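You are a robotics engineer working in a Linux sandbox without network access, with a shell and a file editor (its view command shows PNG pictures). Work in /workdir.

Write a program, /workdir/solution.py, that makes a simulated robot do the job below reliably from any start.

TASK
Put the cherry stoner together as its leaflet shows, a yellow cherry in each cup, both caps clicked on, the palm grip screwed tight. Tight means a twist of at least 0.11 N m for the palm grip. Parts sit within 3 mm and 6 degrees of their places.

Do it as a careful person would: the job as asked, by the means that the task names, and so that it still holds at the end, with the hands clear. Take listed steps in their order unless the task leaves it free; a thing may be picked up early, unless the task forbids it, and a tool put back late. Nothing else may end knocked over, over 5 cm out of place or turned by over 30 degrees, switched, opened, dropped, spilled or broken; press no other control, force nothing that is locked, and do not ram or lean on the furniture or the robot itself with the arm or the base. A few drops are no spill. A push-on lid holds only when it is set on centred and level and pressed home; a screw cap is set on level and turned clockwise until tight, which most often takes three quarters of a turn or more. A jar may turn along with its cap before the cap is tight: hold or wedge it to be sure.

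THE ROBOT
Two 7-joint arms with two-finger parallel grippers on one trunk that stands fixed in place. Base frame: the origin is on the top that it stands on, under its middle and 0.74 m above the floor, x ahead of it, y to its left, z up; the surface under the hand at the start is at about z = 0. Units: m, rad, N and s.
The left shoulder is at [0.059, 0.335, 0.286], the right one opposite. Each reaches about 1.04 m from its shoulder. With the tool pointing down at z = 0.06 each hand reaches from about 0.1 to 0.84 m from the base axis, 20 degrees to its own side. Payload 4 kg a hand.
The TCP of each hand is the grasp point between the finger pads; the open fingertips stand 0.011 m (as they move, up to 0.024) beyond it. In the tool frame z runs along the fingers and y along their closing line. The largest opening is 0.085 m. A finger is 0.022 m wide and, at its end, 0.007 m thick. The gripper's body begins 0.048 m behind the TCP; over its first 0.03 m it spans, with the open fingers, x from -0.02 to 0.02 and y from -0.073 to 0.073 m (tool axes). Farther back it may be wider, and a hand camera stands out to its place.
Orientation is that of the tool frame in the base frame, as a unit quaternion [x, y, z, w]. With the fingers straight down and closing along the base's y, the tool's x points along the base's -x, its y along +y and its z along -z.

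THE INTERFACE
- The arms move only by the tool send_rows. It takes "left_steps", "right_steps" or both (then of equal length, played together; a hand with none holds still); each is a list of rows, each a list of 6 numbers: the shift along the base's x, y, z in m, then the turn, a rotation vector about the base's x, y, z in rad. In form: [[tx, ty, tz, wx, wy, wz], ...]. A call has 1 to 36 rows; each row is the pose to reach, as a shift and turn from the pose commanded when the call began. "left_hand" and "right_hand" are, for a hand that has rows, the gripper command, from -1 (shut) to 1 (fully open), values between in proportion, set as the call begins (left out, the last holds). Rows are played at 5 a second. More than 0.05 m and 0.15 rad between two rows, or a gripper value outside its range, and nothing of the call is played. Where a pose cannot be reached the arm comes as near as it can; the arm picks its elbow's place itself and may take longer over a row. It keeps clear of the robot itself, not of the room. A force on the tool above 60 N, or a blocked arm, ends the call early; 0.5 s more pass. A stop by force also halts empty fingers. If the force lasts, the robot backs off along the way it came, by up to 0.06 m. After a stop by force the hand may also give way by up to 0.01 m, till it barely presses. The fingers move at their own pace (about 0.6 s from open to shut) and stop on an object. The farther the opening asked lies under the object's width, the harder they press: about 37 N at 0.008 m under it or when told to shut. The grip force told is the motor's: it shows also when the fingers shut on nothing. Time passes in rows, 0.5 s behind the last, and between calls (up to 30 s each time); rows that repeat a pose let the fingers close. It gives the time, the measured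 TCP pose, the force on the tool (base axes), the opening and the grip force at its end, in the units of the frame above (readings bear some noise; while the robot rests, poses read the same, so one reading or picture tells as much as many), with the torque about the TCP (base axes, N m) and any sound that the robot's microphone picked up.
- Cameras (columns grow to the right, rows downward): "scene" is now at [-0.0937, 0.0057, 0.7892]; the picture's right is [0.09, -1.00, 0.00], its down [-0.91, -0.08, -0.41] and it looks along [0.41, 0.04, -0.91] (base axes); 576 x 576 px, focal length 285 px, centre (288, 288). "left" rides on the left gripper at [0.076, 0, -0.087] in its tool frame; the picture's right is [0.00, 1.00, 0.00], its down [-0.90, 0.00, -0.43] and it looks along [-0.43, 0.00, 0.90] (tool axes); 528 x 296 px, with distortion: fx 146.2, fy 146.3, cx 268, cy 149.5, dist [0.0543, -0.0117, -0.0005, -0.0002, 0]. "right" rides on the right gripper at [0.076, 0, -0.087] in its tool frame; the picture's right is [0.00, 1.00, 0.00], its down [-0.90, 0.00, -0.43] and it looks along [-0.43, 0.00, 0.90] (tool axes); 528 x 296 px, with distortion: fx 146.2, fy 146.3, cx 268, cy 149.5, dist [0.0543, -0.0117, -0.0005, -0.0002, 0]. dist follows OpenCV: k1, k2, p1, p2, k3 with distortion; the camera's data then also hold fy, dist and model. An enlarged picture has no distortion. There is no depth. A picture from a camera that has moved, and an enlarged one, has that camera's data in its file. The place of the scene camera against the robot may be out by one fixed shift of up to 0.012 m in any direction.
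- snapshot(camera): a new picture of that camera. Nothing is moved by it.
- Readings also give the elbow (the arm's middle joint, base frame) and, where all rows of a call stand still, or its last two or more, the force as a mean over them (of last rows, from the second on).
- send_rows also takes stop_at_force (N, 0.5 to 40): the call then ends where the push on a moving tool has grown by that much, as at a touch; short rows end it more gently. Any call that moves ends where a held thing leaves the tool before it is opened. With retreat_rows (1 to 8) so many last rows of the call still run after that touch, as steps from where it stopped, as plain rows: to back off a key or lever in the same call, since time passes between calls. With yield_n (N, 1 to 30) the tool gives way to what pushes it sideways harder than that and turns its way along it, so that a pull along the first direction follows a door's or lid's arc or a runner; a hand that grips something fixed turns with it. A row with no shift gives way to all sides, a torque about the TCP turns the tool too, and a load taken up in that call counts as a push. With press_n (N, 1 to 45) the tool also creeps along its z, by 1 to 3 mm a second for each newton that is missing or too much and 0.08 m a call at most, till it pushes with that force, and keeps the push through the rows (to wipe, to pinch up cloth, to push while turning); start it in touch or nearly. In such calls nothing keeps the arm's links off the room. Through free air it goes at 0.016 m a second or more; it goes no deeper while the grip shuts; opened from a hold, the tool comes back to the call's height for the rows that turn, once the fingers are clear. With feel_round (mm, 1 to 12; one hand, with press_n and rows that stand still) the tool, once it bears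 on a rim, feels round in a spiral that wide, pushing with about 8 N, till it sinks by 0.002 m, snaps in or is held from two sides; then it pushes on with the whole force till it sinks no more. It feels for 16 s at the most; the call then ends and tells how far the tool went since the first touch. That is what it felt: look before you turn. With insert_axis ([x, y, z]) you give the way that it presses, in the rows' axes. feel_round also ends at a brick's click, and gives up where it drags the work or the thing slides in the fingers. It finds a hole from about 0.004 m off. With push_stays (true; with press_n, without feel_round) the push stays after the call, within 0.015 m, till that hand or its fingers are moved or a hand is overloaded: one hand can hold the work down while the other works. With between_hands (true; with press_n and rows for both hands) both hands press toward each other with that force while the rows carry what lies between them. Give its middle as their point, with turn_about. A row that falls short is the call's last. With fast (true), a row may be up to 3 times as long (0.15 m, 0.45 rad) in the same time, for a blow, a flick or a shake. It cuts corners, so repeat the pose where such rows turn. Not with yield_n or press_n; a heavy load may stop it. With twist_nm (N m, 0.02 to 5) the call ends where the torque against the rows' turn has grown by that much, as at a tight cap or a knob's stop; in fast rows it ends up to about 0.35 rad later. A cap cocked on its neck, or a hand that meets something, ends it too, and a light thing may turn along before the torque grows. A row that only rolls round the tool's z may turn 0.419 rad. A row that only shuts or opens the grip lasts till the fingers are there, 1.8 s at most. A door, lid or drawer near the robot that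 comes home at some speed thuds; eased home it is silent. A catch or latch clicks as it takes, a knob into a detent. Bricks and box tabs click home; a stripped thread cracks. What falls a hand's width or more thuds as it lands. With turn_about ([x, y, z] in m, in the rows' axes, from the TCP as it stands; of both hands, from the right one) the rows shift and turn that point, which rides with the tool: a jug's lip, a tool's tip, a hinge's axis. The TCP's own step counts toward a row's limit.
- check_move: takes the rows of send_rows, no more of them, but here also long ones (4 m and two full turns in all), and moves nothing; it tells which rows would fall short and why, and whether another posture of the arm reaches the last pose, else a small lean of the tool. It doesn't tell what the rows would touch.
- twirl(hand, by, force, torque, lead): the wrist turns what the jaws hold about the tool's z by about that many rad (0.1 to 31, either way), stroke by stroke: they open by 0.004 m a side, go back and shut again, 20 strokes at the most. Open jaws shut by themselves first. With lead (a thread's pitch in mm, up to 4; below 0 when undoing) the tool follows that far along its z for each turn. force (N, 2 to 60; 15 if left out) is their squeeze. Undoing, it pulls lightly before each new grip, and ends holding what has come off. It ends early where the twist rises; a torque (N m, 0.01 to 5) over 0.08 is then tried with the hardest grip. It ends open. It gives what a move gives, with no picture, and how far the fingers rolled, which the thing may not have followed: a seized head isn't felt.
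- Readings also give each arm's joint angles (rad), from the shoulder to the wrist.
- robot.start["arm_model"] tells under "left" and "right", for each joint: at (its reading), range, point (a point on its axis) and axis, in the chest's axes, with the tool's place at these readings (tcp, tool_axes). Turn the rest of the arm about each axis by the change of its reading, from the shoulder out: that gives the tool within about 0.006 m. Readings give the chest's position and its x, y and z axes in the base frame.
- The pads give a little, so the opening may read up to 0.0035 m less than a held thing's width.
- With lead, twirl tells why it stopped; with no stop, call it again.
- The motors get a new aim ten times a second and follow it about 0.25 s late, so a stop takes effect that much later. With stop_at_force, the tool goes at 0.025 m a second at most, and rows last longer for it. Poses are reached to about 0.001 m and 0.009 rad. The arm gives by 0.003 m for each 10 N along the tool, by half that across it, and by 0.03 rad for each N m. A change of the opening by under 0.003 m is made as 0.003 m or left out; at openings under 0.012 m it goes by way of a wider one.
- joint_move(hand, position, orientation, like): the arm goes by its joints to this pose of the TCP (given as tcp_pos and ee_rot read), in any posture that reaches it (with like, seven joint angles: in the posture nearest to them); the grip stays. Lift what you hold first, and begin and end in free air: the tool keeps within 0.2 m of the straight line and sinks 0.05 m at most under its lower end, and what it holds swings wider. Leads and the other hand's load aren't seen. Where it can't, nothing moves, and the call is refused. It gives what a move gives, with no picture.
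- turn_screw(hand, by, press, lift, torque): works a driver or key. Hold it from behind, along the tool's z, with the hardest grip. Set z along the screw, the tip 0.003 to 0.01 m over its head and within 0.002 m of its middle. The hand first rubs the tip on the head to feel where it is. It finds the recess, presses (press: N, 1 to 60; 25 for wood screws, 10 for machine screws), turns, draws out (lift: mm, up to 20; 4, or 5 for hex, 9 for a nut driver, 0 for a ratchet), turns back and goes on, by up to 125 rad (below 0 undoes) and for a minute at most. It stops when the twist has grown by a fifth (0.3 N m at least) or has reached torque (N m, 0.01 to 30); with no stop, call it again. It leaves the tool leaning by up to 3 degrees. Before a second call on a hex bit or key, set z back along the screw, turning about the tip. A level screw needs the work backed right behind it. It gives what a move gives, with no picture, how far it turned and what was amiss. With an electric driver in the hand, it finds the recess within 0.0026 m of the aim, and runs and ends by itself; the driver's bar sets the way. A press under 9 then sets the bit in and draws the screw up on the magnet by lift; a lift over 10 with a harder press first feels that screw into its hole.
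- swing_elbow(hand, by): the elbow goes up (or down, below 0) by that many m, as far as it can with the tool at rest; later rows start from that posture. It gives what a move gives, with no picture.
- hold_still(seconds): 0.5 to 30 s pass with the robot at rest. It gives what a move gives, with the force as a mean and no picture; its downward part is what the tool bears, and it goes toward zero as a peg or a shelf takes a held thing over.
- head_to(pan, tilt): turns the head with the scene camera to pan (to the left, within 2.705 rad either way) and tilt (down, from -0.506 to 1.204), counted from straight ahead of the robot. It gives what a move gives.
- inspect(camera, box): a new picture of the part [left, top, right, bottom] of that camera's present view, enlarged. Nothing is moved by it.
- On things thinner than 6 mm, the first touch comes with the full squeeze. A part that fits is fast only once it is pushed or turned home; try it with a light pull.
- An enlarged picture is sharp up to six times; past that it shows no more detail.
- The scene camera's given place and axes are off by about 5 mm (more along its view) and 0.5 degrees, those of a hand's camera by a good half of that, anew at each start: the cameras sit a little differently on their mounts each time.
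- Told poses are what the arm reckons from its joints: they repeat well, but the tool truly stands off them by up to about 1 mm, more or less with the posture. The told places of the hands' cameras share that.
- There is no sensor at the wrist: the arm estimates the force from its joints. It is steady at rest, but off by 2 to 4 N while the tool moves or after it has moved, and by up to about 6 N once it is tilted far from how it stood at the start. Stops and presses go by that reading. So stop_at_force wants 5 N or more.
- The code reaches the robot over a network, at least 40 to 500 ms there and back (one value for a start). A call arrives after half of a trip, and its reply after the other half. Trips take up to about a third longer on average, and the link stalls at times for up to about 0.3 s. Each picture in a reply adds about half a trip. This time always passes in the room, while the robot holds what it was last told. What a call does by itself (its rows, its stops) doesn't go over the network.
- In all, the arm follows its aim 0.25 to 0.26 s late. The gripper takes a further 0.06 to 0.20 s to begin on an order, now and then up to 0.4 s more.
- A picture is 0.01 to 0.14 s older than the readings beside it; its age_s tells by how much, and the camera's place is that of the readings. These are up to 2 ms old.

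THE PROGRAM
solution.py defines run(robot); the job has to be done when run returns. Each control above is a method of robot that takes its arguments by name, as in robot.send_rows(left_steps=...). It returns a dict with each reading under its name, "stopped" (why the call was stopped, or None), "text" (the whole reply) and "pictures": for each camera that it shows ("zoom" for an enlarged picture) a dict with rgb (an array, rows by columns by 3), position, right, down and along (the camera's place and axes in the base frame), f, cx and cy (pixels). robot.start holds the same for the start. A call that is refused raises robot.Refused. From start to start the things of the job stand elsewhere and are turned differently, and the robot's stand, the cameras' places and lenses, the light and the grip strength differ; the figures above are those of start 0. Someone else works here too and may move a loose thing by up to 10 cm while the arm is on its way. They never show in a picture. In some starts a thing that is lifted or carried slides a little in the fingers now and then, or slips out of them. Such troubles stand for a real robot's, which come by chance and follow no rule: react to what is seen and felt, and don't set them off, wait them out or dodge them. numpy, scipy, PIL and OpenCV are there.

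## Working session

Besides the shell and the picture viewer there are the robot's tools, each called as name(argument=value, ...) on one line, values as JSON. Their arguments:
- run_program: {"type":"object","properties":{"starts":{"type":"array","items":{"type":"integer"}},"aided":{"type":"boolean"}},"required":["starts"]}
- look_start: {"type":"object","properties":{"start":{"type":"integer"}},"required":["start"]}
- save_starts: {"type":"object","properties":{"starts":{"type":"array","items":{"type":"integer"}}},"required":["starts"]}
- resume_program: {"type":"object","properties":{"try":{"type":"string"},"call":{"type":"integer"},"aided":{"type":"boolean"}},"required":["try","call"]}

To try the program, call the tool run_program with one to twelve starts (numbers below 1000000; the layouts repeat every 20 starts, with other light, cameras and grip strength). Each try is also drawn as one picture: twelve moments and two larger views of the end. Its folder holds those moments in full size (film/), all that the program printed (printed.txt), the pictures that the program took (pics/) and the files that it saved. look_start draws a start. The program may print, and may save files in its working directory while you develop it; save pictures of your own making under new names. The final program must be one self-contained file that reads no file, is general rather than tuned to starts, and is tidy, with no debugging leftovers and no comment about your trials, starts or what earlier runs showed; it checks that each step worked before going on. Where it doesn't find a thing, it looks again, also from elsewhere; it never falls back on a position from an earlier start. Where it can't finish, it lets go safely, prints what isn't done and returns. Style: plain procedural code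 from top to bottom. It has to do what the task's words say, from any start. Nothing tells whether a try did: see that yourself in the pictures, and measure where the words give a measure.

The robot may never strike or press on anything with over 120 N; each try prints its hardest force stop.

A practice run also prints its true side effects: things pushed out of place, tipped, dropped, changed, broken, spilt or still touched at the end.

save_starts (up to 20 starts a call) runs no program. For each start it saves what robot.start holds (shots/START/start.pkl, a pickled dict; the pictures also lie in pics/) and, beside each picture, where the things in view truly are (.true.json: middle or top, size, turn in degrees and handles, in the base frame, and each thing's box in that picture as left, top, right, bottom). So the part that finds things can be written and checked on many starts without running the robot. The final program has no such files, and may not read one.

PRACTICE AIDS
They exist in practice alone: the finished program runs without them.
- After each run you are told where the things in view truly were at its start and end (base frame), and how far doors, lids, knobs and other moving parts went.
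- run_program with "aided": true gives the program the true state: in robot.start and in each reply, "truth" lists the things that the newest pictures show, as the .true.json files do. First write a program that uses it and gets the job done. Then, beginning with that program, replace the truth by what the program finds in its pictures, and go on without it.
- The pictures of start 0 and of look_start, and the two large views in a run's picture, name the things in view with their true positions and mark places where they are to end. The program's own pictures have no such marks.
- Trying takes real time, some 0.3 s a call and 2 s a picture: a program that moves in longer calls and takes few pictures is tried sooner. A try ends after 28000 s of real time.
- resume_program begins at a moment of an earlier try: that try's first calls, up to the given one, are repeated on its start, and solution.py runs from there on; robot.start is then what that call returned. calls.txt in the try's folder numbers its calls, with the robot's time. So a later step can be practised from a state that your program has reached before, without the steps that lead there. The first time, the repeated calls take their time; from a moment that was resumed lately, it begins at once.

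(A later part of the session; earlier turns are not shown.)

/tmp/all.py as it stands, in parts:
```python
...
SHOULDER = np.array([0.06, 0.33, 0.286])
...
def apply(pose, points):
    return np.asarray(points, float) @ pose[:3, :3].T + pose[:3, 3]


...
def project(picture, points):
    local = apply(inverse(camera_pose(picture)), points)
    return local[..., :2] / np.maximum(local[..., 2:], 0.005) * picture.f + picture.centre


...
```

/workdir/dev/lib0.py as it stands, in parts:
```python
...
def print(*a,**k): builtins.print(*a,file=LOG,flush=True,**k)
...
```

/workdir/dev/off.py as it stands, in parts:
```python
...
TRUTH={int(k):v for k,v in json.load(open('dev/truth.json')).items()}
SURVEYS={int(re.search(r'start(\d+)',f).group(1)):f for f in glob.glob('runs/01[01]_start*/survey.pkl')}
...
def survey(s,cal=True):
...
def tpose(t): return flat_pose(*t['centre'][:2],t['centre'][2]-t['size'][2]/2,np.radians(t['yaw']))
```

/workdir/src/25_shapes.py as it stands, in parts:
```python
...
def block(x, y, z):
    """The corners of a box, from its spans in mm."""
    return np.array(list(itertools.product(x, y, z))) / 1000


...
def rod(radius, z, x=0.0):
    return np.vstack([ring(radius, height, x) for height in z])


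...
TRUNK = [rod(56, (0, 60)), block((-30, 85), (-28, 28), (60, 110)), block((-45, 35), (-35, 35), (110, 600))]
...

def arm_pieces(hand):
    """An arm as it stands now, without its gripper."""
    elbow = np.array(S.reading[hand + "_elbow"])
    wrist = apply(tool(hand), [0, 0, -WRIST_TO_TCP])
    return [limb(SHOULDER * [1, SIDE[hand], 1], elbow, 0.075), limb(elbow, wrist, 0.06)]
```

View /tmp/a.png

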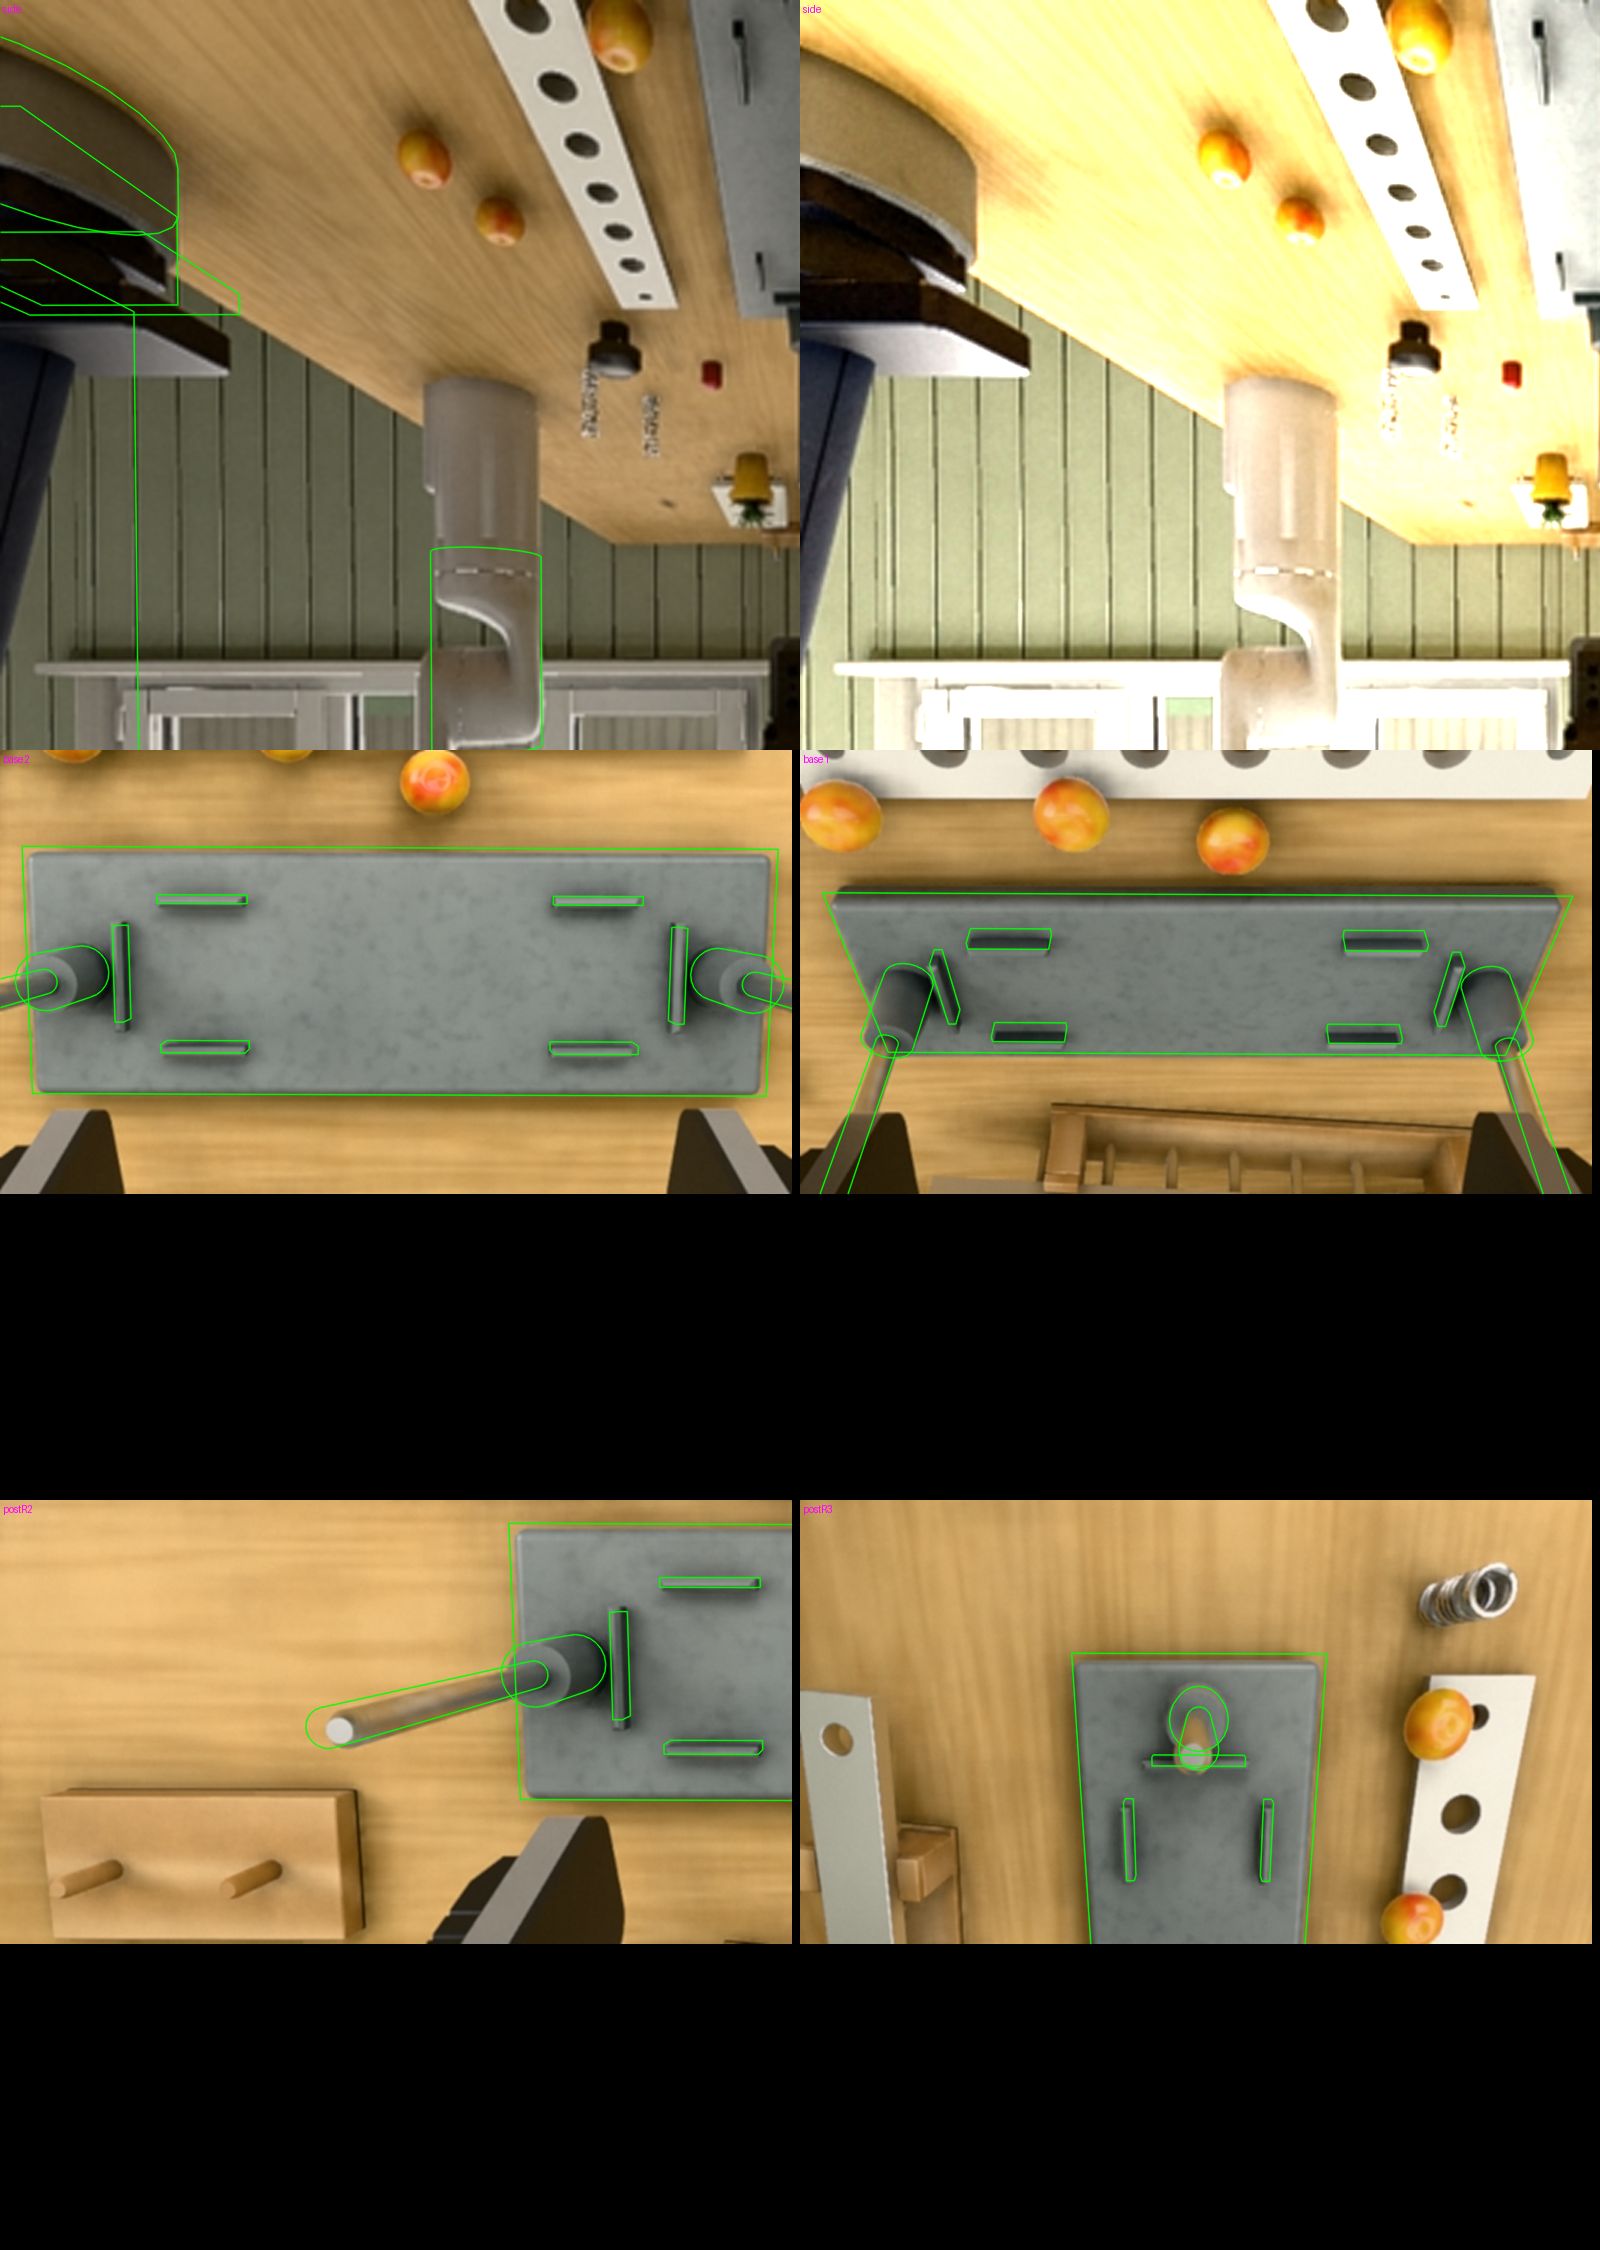

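```bash
cd /workdir && python3 - <<'E'
s=open('src/25_shapes.py').read()
i=s.index('TRUNK = '); j=s.index('def arm_pieces')
s=s[:i]+'''TRUNK = [rod(50, (0, 95)), block((-35, 75), (-26, 26), (93, 119)), block((-45, 22), (-24, 24), (119, 500))]
TRUNK += [rod(50, (0, 340)) + [SHOULDER[0], side * SHOULDER[1], 0] for side in (-1, 1)]


'''+s[j:]
open('src/25_shapes.py','w').write(s)
E
cat > /tmp/t.py <<'E'
exec(open('/workdir/dev/off.py').read())
np.set_printoptions(precision=2)
from collections import defaultdict
D=defaultdict(list); rng=np.random.default_rng(0)
for s in sorted(SURVEYS):
  V=survey(s)
  for t in TRUTH[s%20]:
    k=t['kind']; P=tpose(t); r=lambda *a: rng.uniform(-1,1,(60,3))*a
    if k=='bar' and t['tilt']: k='lying bar'; X=apply(P,r(.12,0.002,0))*[1,1,0]+[0,0,t['foot_top_z'][1]]; continue
    elif k=='bar': X=apply(P,r(.1,.008,0)+[0,0,.042])
    elif k=='plate': X=apply(P,r(.12,.002,0)+[0,.014,.01])
    elif k=='base': X=apply(P,r(.05,.04,0)+[0,0,.012])
    elif k=='tray': X=apply(P,r(.09,.02,0)+[0,0,.02])
    elif k=='cherry': X=t['centre']+r(.006,.006,.006)
    elif k=='cap': X=t['centre']+r(.004,.004,.006)
    elif k=='grip': X=apply(P,r(.011,.011,0)+[0,0,.027])
    elif k=='spring' and not t['tilt']: X=t['centre']+r(.004,.004,.02)
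    elif k=='cherry holder': X=apply(P,r(.07,.008,0)+[0,0,.013])
    elif k=='spring holder': X=apply(P,r(.045,.02,0)+[0,0,.012])
    elif k=='leaflet': X=apply(P,r(.2,0,0)+[0,-.094*np.sign(-t['yaw']),.007])
    else: continue
    for v in V:
      for p in v:
        uv=project(p,X).round().astype(int); H,W=p.clear.shape
        if (uv>=0).all() and (uv<[W,H]).all() and p.clear[uv[:,1],uv[:,0]].all():
            T=p.tints[uv[:,1],uv[:,0]]; sat=1+(T[:,1]+.5*T[:,2])/(p.wood[1]+.5*p.wood[2])
            D[k].append(np.median(np.c_[T,sat,T[:,1]-.5*T[:,2]],0))
  D['wood']+= [np.r_[p.wood,0,0] for v in V for p in v]
for k,L in D.items():
    L=np.array(L); print('%-14s'%k,len(L),*[np.percentile(L[:,i],[1,10,50,90,99]) for i in range(5)])
E
python3 /tmp/t.py
```

```text
tray           68 [-2.21 -1.98 -1.63 -1.32 -0.95] [0.8  1.04 1.31 1.72 1.96] [-0.66 -0.58 -0.42 -0.24  0.04] [2.02 2.36 2.98 3.86 4.59] [1.04 1.21 1.53 1.91 2.28]
plate          64 [0.24 0.29 0.39 0.49 0.54] [-0.29 -0.22 -0.2  -0.19 -0.19] [-0.51 -0.47 -0.42 -0.38 -0.36] [-0.01  0.05  0.15  0.21  0.26] [-0.06 -0.01  0.01  0.02  0.04]
cherry         867 [-0.57 -0.28 -0.02  0.18  0.31] [0.04 0.07 0.14 0.3  0.4 ] [-0.15  0.27  0.71  1.11  1.31] [1.06 1.51 2.02 2.48 2.91] [-0.49 -0.38 -0.19  0.06  0.25]
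spring         317 [-0.79 -0.5  -0.3  -0.01  0.21] [-0.21 -0.18 -0.14 -0.09 -0.05] [-0.59 -0.45 -0.34 -0.23 -0.11] [0.09 0.19 0.39 0.58 0.77] [-0.02  0.01  0.03  0.06  0.1 ]
bar            81 [-0.1  -0.02  0.3   0.63  0.7 ] [-0.29 -0.26 -0.24 -0.22 -0.21] [-0.71 -0.64 -0.51 -0.45 -0.41] [-0.06  0.01  0.09  0.19  0.23] [-0.03 -0.01  0.02  0.06  0.1 ]
cap            339 [-1.76 -1.56 -1.32 -0.94 -0.24] [-0.03  0.9   1.05  1.33  1.49] [-0.59 -0.48 -0.34  0.14  0.51] [0.77 2.4  2.94 3.48 3.98] [0.05 0.85 1.19 1.5  1.75]
grip           135 [-1.72 -1.41 -1.08 -0.79 -0.44] [-0.26 -0.21 -0.16 -0.11 -0.07] [-0.55 -0.45 -0.38 -0.26 -0.19] [-0.07  0.08  0.3   0.51  0.68] [-0.03 -0.02  0.02  0.07  0.09]
cherry holder  95 [-0.18 -0.09  0.    0.09  0.2 ] [-0.01  0.01  0.02  0.03  0.04] [-0.14 -0.1  -0.05  0.    0.06] [0.84 0.92 0.98 1.07 1.11] [0.01 0.02 0.04 0.05 0.08]
spring holder  105 [-0.21 -0.13  0.03  0.15  0.22] [-0.03 -0.    0.02  0.03  0.05] [-0.2  -0.16 -0.04  0.01  0.05] [0.75 0.86 1.   1.08 1.15] [0.01 0.02 0.05 0.08 0.11]
wood           840 [4.57 4.74 4.97 5.18 5.29] [0.17 0.21 0.25 0.28 0.31] [0.4  0.46 0.55 0.69 0.79] [0. 0. 0. 0. 0.] [0. 0. 0. 0. 0.]
leaflet        12 [0.06 0.11 0.33 0.55 0.61] [-0.21 -0.2  -0.19 -0.18 -0.17] [-0.58 -0.55 -0.5  -0.41 -0.39] [0.13 0.21 0.26 0.3  0.31] [0.01 0.02 0.06 0.08 0.09]
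base           85 [-0.49 -0.36 -0.17  0.03  0.26] [-0.29 -0.28 -0.26 -0.23 -0.21] [-0.58 -0.52 -0.47 -0.42 -0.38] [-0.19 -0.08  0.05  0.15  0.19] [-0.04 -0.04 -0.03  0.    0.02]
```

```bash
cd /workdir; ls; ls src dev runs
```

```text
crop.py
dev
lay.py
mont.py
pics
pk.py
runs
shots
solution.py
src
start0
dev:
cal0.py
cal1.py
dims.py
e1.py
e2.py
e3.py
e4.py
e5.py
e6.py
e7.py
lib0.py
m0.npy
m1.npy
off.py
shim.py
truth.json
truth.py

runs:
002_start0
003_start0
004_start0
005_start7
006_start7
007_start7
008_start7
009_start0
009_start6
010_start20
010_start21
010_start22
010_start23
010_start24
010_start25
010_start26
010_start27
010_start28
010_start29
011_start30
011_start31
011_start32
011_start33
011_start34
011_start35
011_start36
011_start37
011_start38
011_start39
011_start46

src:
10_head.py
20_arm.py
25_shapes.py
30_pictures.py
```

```bash
cd /workdir; cat src/10_head.py src/20_arm.py
```

```text
"""Puts the cherry stoner together: tray, cup plate, cherries, springs, punch bar, caps, palm grip.

Lengths are in metres and poses are 4x4 matrices in the robot's base frame. A part's own frame has
its origin in the middle of its underside, z up and, for a long part, x along it.
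"""
import itertools
from types import SimpleNamespace

import cv2
import numpy as np
from scipy import ndimage
from scipy.optimize import least_squares
from scipy.spatial.transform import Rotation

HANDS = ("left", "right")
SIDE = {"left": 1, "right": -1}
OTHER = {"left": "right", "right": "left"}
UP = np.array([0.0, 0.0, 1.0])

# The arms: shoulder of the left one, link lengths, joint limits, and the hand camera's mount.
SHOULDER = np.array([0.06, 0.33, 0.286])
UPPER_ARM, FOREARM, WRIST_TO_TCP = 0.421, 0.3144, 0.3095
JOINT_LIMITS = np.array([3.054, 2.199, 3.054, 2.531, 3.054, 2.042, 3.054])
CAMERA_IN_TOOL = np.array([[0.0, -0.9021, -0.4315, 0.076],
                           [1.0, 0.0, 0.0, 0.0],
                           [0.0, -0.4315, 0.9021, -0.087],
                           [0.0, 0.0, 0.0, 1.0]])

# What the program knows at any moment.
S = SimpleNamespace()


class Setback(Exception):
    """A step did not work out; the caller may try it again."""


# ---------------------------------------------------------------- poses

def shift(x=0.0, y=0.0, z=0.0):
    pose = np.eye(4)
    pose[:3, 3] = x, y, z
    return pose


def turn(x=0.0, y=0.0, z=0.0):
    """The pose that turns by a rotation vector."""
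    pose = np.eye(4)
    pose[:3, :3] = cv2.Rodrigues(np.array([x, y, z], float))[0]
    return pose


def flat_pose(x, y, z=0.0, yaw=0.0):
    return shift(x, y, z) @ turn(z=yaw)


def tool_pose(place, yaw=0.0, lean=0.0):
    """Fingers down; at yaw 0 the camera faces the robot, and a positive lean raises it."""
    return shift(*place) @ turn(z=yaw) @ turn(y=np.pi + lean)


def inverse(pose):
    return np.linalg.inv(pose)


def apply(pose, points):
    return np.asarray(points, float) @ pose[:3, :3].T + pose[:3, 3]


def rotation_between(first, second):
    return Rotation.from_matrix(second[:3, :3] @ first[:3, :3].T).as_rotvec()


def distance(first, second):
    return np.linalg.norm(first[:3, 3] - second[:3, 3])


def yaw_of(pose):
    return np.arctan2(pose[1, 0], pose[0, 0])


def unit(vectors):
    return vectors / np.maximum(np.linalg.norm(vectors, axis=-1, keepdims=True), 1e-12)


# ---------------------------------------------------------------- kinematics

def zyz_angles(frames):
    return (np.arctan2(frames[..., 1, 2], frames[..., 0, 2]),
            np.arccos(np.clip(frames[..., 2, 2], -1, 1)),
            np.arctan2(frames[..., 2, 1], -frames[..., 2, 0]))


def postures(hand, poses, swivel=0.35):
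    """Approximate joint angles for tool poses, with the elbow swung outward from straight up."""
    mirror = np.diag([1.0, SIDE[hand], 1.0, 1.0])
    poses = mirror @ np.asarray(poses) @ mirror
    span = poses[..., :3, 3] - WRIST_TO_TCP * poses[..., :3, 2] - SHOULDER
    length = np.linalg.norm(span, axis=-1, keepdims=True)
    along = span / length
    outward = unit(np.cross(UP, along))
    height = np.cos(swivel) * np.cross(along, outward) + np.sin(swivel) * outward
    cosine = np.clip((UPPER_ARM**2 + length**2 - FOREARM**2) / (2 * UPPER_ARM * length), -1, 1)
    upper = cosine * along + np.sqrt(1 - cosine**2) * height
    fore = unit(span - UPPER_ARM * upper)
    hinge = np.cross(height, along)
    q1, q2, q3 = zyz_angles(np.stack([np.cross(hinge, upper), hinge, upper], -1))
    q4 = np.arccos(np.clip((upper * fore).sum(-1), -1, 1))
    wrist = np.stack([np.cross(hinge, fore), hinge, fore], -2) @ poses[..., :3, :3]
    q5, q6, q7 = zyz_angles(wrist)
    return np.stack([-q1, q2, q3, q4, q5, q6, (q7 + 2 * np.pi) % (2 * np.pi) - np.pi], -1)


def strain(hand, poses):
    """How awkward tool poses are for an arm: 0 when easy, infinite when out of reach."""
    angles = postures(hand, poses)
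    room = JOINT_LIMITS - np.abs(angles)
    room[..., [0, 2]] = 1.0
    room[..., 3] = np.minimum(room[..., 3] + 0.02, angles[..., 3] - 0.45)
    room[..., 6] -= 0.25
    cost = (np.clip(1 - room / 0.45, 0, None)**2).sum(-1)
    return np.where(room.min(-1) > 0.04, cost, np.inf)


def shoulder_place(hand):
    return SHOULDER[:2] * [1, SIDE[hand]]


def glide(hand, first, second):
    """Poses a row apart from one pose to the next.

    The tool rolls the way that the wrist has room for, and a long move bends round the shoulder.
    """
    axis = np.cross(first[:3, 2], second[:3, 2])
    swing = unit(axis) * np.arctan2(np.linalg.norm(axis), first[:3, 2] @ second[:3, 2])
    roll = yaw_of(inverse(turn(*swing) @ first) @ second)
    far = distance(first, second) > 0.15
    if abs(roll) > 0.8 or far:
        here = distance(first, tool(hand)) < 0.005 and np.linalg.norm(rotation_between(first, tool(hand))) < 0.05
        begin = joints(hand)[6] if here else postures(hand, first)[6]
        wanted = SIDE[hand] * (postures(hand, second)[6] - begin)
        roll += 2 * np.pi * np.round((wanted - roll) / (2 * np.pi))
    line = np.linspace(first[:3, 3], second[:3, 3], 21)
    if far:
        spokes = line[:, :2] - shoulder_place(hand)
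        radii = np.linalg.norm(spokes, axis=1, keepdims=True)
        line[:, :2] += unit(spokes) * np.clip(min(radii[0, 0], radii[-1, 0], 0.44) - radii, 0, None)
    length = 20 * np.linalg.norm(np.diff(line, axis=0), axis=1).max()
    count = int(np.ceil(max(length / 0.047, np.hypot(roll, np.linalg.norm(swing)) / 0.14, 1)))
    poses = []
    for part in np.arange(1, count + 1) / count:
        pose = turn(*swing * part) @ first @ turn(z=roll * part)
        pose[:3, 3] = [np.interp(20 * part, range(21), line[:, axis]) for axis in range(3)]
        poses.append(pose)
    return poses


def trace(hand, stops):
    return [pose for pair in zip(stops, stops[1:]) for pose in glide(hand, *pair)]


# ---------------------------------------------------------------- moving

def command(name, **arguments):
    reply = getattr(S.robot, name)(**arguments)
    if "left_tcp_pos" in reply:
        S.reading = reply
    return reply


def tool(hand):
    pose = shift(*S.reading[hand + "_tcp_pos"])
    pose[:3, :3] = Rotation.from_quat(S.reading[hand + "_ee_rot"]).as_matrix()
    return pose


def joints(hand):
    return np.array(S.reading[hand + "_joint angles"])


def opening(hand):
    return S.reading[hand + "_finger_gap"]


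def tip_depth(gap):
    """How far the fingertips stand beyond the TCP."""
    return 0.024 - 0.013 * ((gap - 0.01) / 0.075)**2


def rows_for(hand, poses):
    aim = S.aim[hand]
    return [np.r_[pose[:3, 3] - aim[:3, 3], rotation_between(aim, pose)].tolist() for pose in poses]


def forget_aim(hand):
    """The commanded pose is not told; after a stop it is taken from the readings again."""
    S.aim[hand], S.aim_count[hand] = tool(hand), 1


def settle_aim(hand, pose):
    """Averages the readings of free moves into the commanded pose."""
    if distance(pose, tool(hand)) > 0.002:
        forget_aim(hand)
        return
    S.aim_count[hand] += 1
    share = 1 / S.aim_count[hand]
    aim = turn(*share * rotation_between(pose, tool(hand))) @ pose
    aim[:3, 3] = pose[:3, 3] + share * (tool(hand)[:3, 3] - pose[:3, 3])
    S.aim[hand] = aim


def play(paths, gap=None, **options):
    """Plays a list of poses for each given hand; tells whether all of them arrived."""
    count = max(len(poses) for poses in paths.values())
    paths = {hand: poses + poses[-1:] * (count - len(poses)) for hand, poses in paths.items()}
    for begin in range(0, count, 36):
        arguments = {hand + "_steps": rows_for(hand, poses[begin:begin + 36]) for hand, poses in paths.items()}
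        if gap is not None:
            arguments.update({hand + "_hand": float(np.clip(gap / 0.0425 - 1, -1, 1)) for hand in paths})
        reply = command("send_rows", **arguments, **options)
        short = any("out of reach" in key for key in reply)
        for hand, poses in paths.items():
            if short or reply["stopped"] or "press_n" in options:
                forget_aim(hand)
            else:
                settle_aim(hand, poses[begin:begin + 36][-1])
        if short or reply["stopped"]:
            return False
    return True


def move(hand, *stops, **options):
    return play({hand: trace(hand, [S.aim[hand], *stops])}, **options)


def set_gap(hand, gap):
    play({hand: [S.aim[hand]]}, gap=gap)


def arm_follows(hand, stops):
    """Asks the robot whether the arm can go through these poses from where it is."""
    poses = trace(hand, [S.aim[hand], *stops])
    poses = poses[::-1][::len(poses) // 36 + 1][::-1]
    try:
        reply = command("check_move", **{hand + "_steps": rows_for(hand, poses)})
    except S.robot.Refused:
        return False
    return not any("would fall short" in key for key in reply)


def jump(hand, pose):
    """Goes by the joints to a pose high above the table, into the arm's usual posture."""
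    try:
        command("joint_move", hand=hand, position=pose[:3, 3].tolist(),
                orientation=Rotation.from_matrix(pose[:3, :3]).as_quat().tolist(),
                like=postures(hand, pose).tolist())
    except S.robot.Refused:
        return False
    forget_aim(hand)
    return distance(pose, tool(hand)) < 0.005
```

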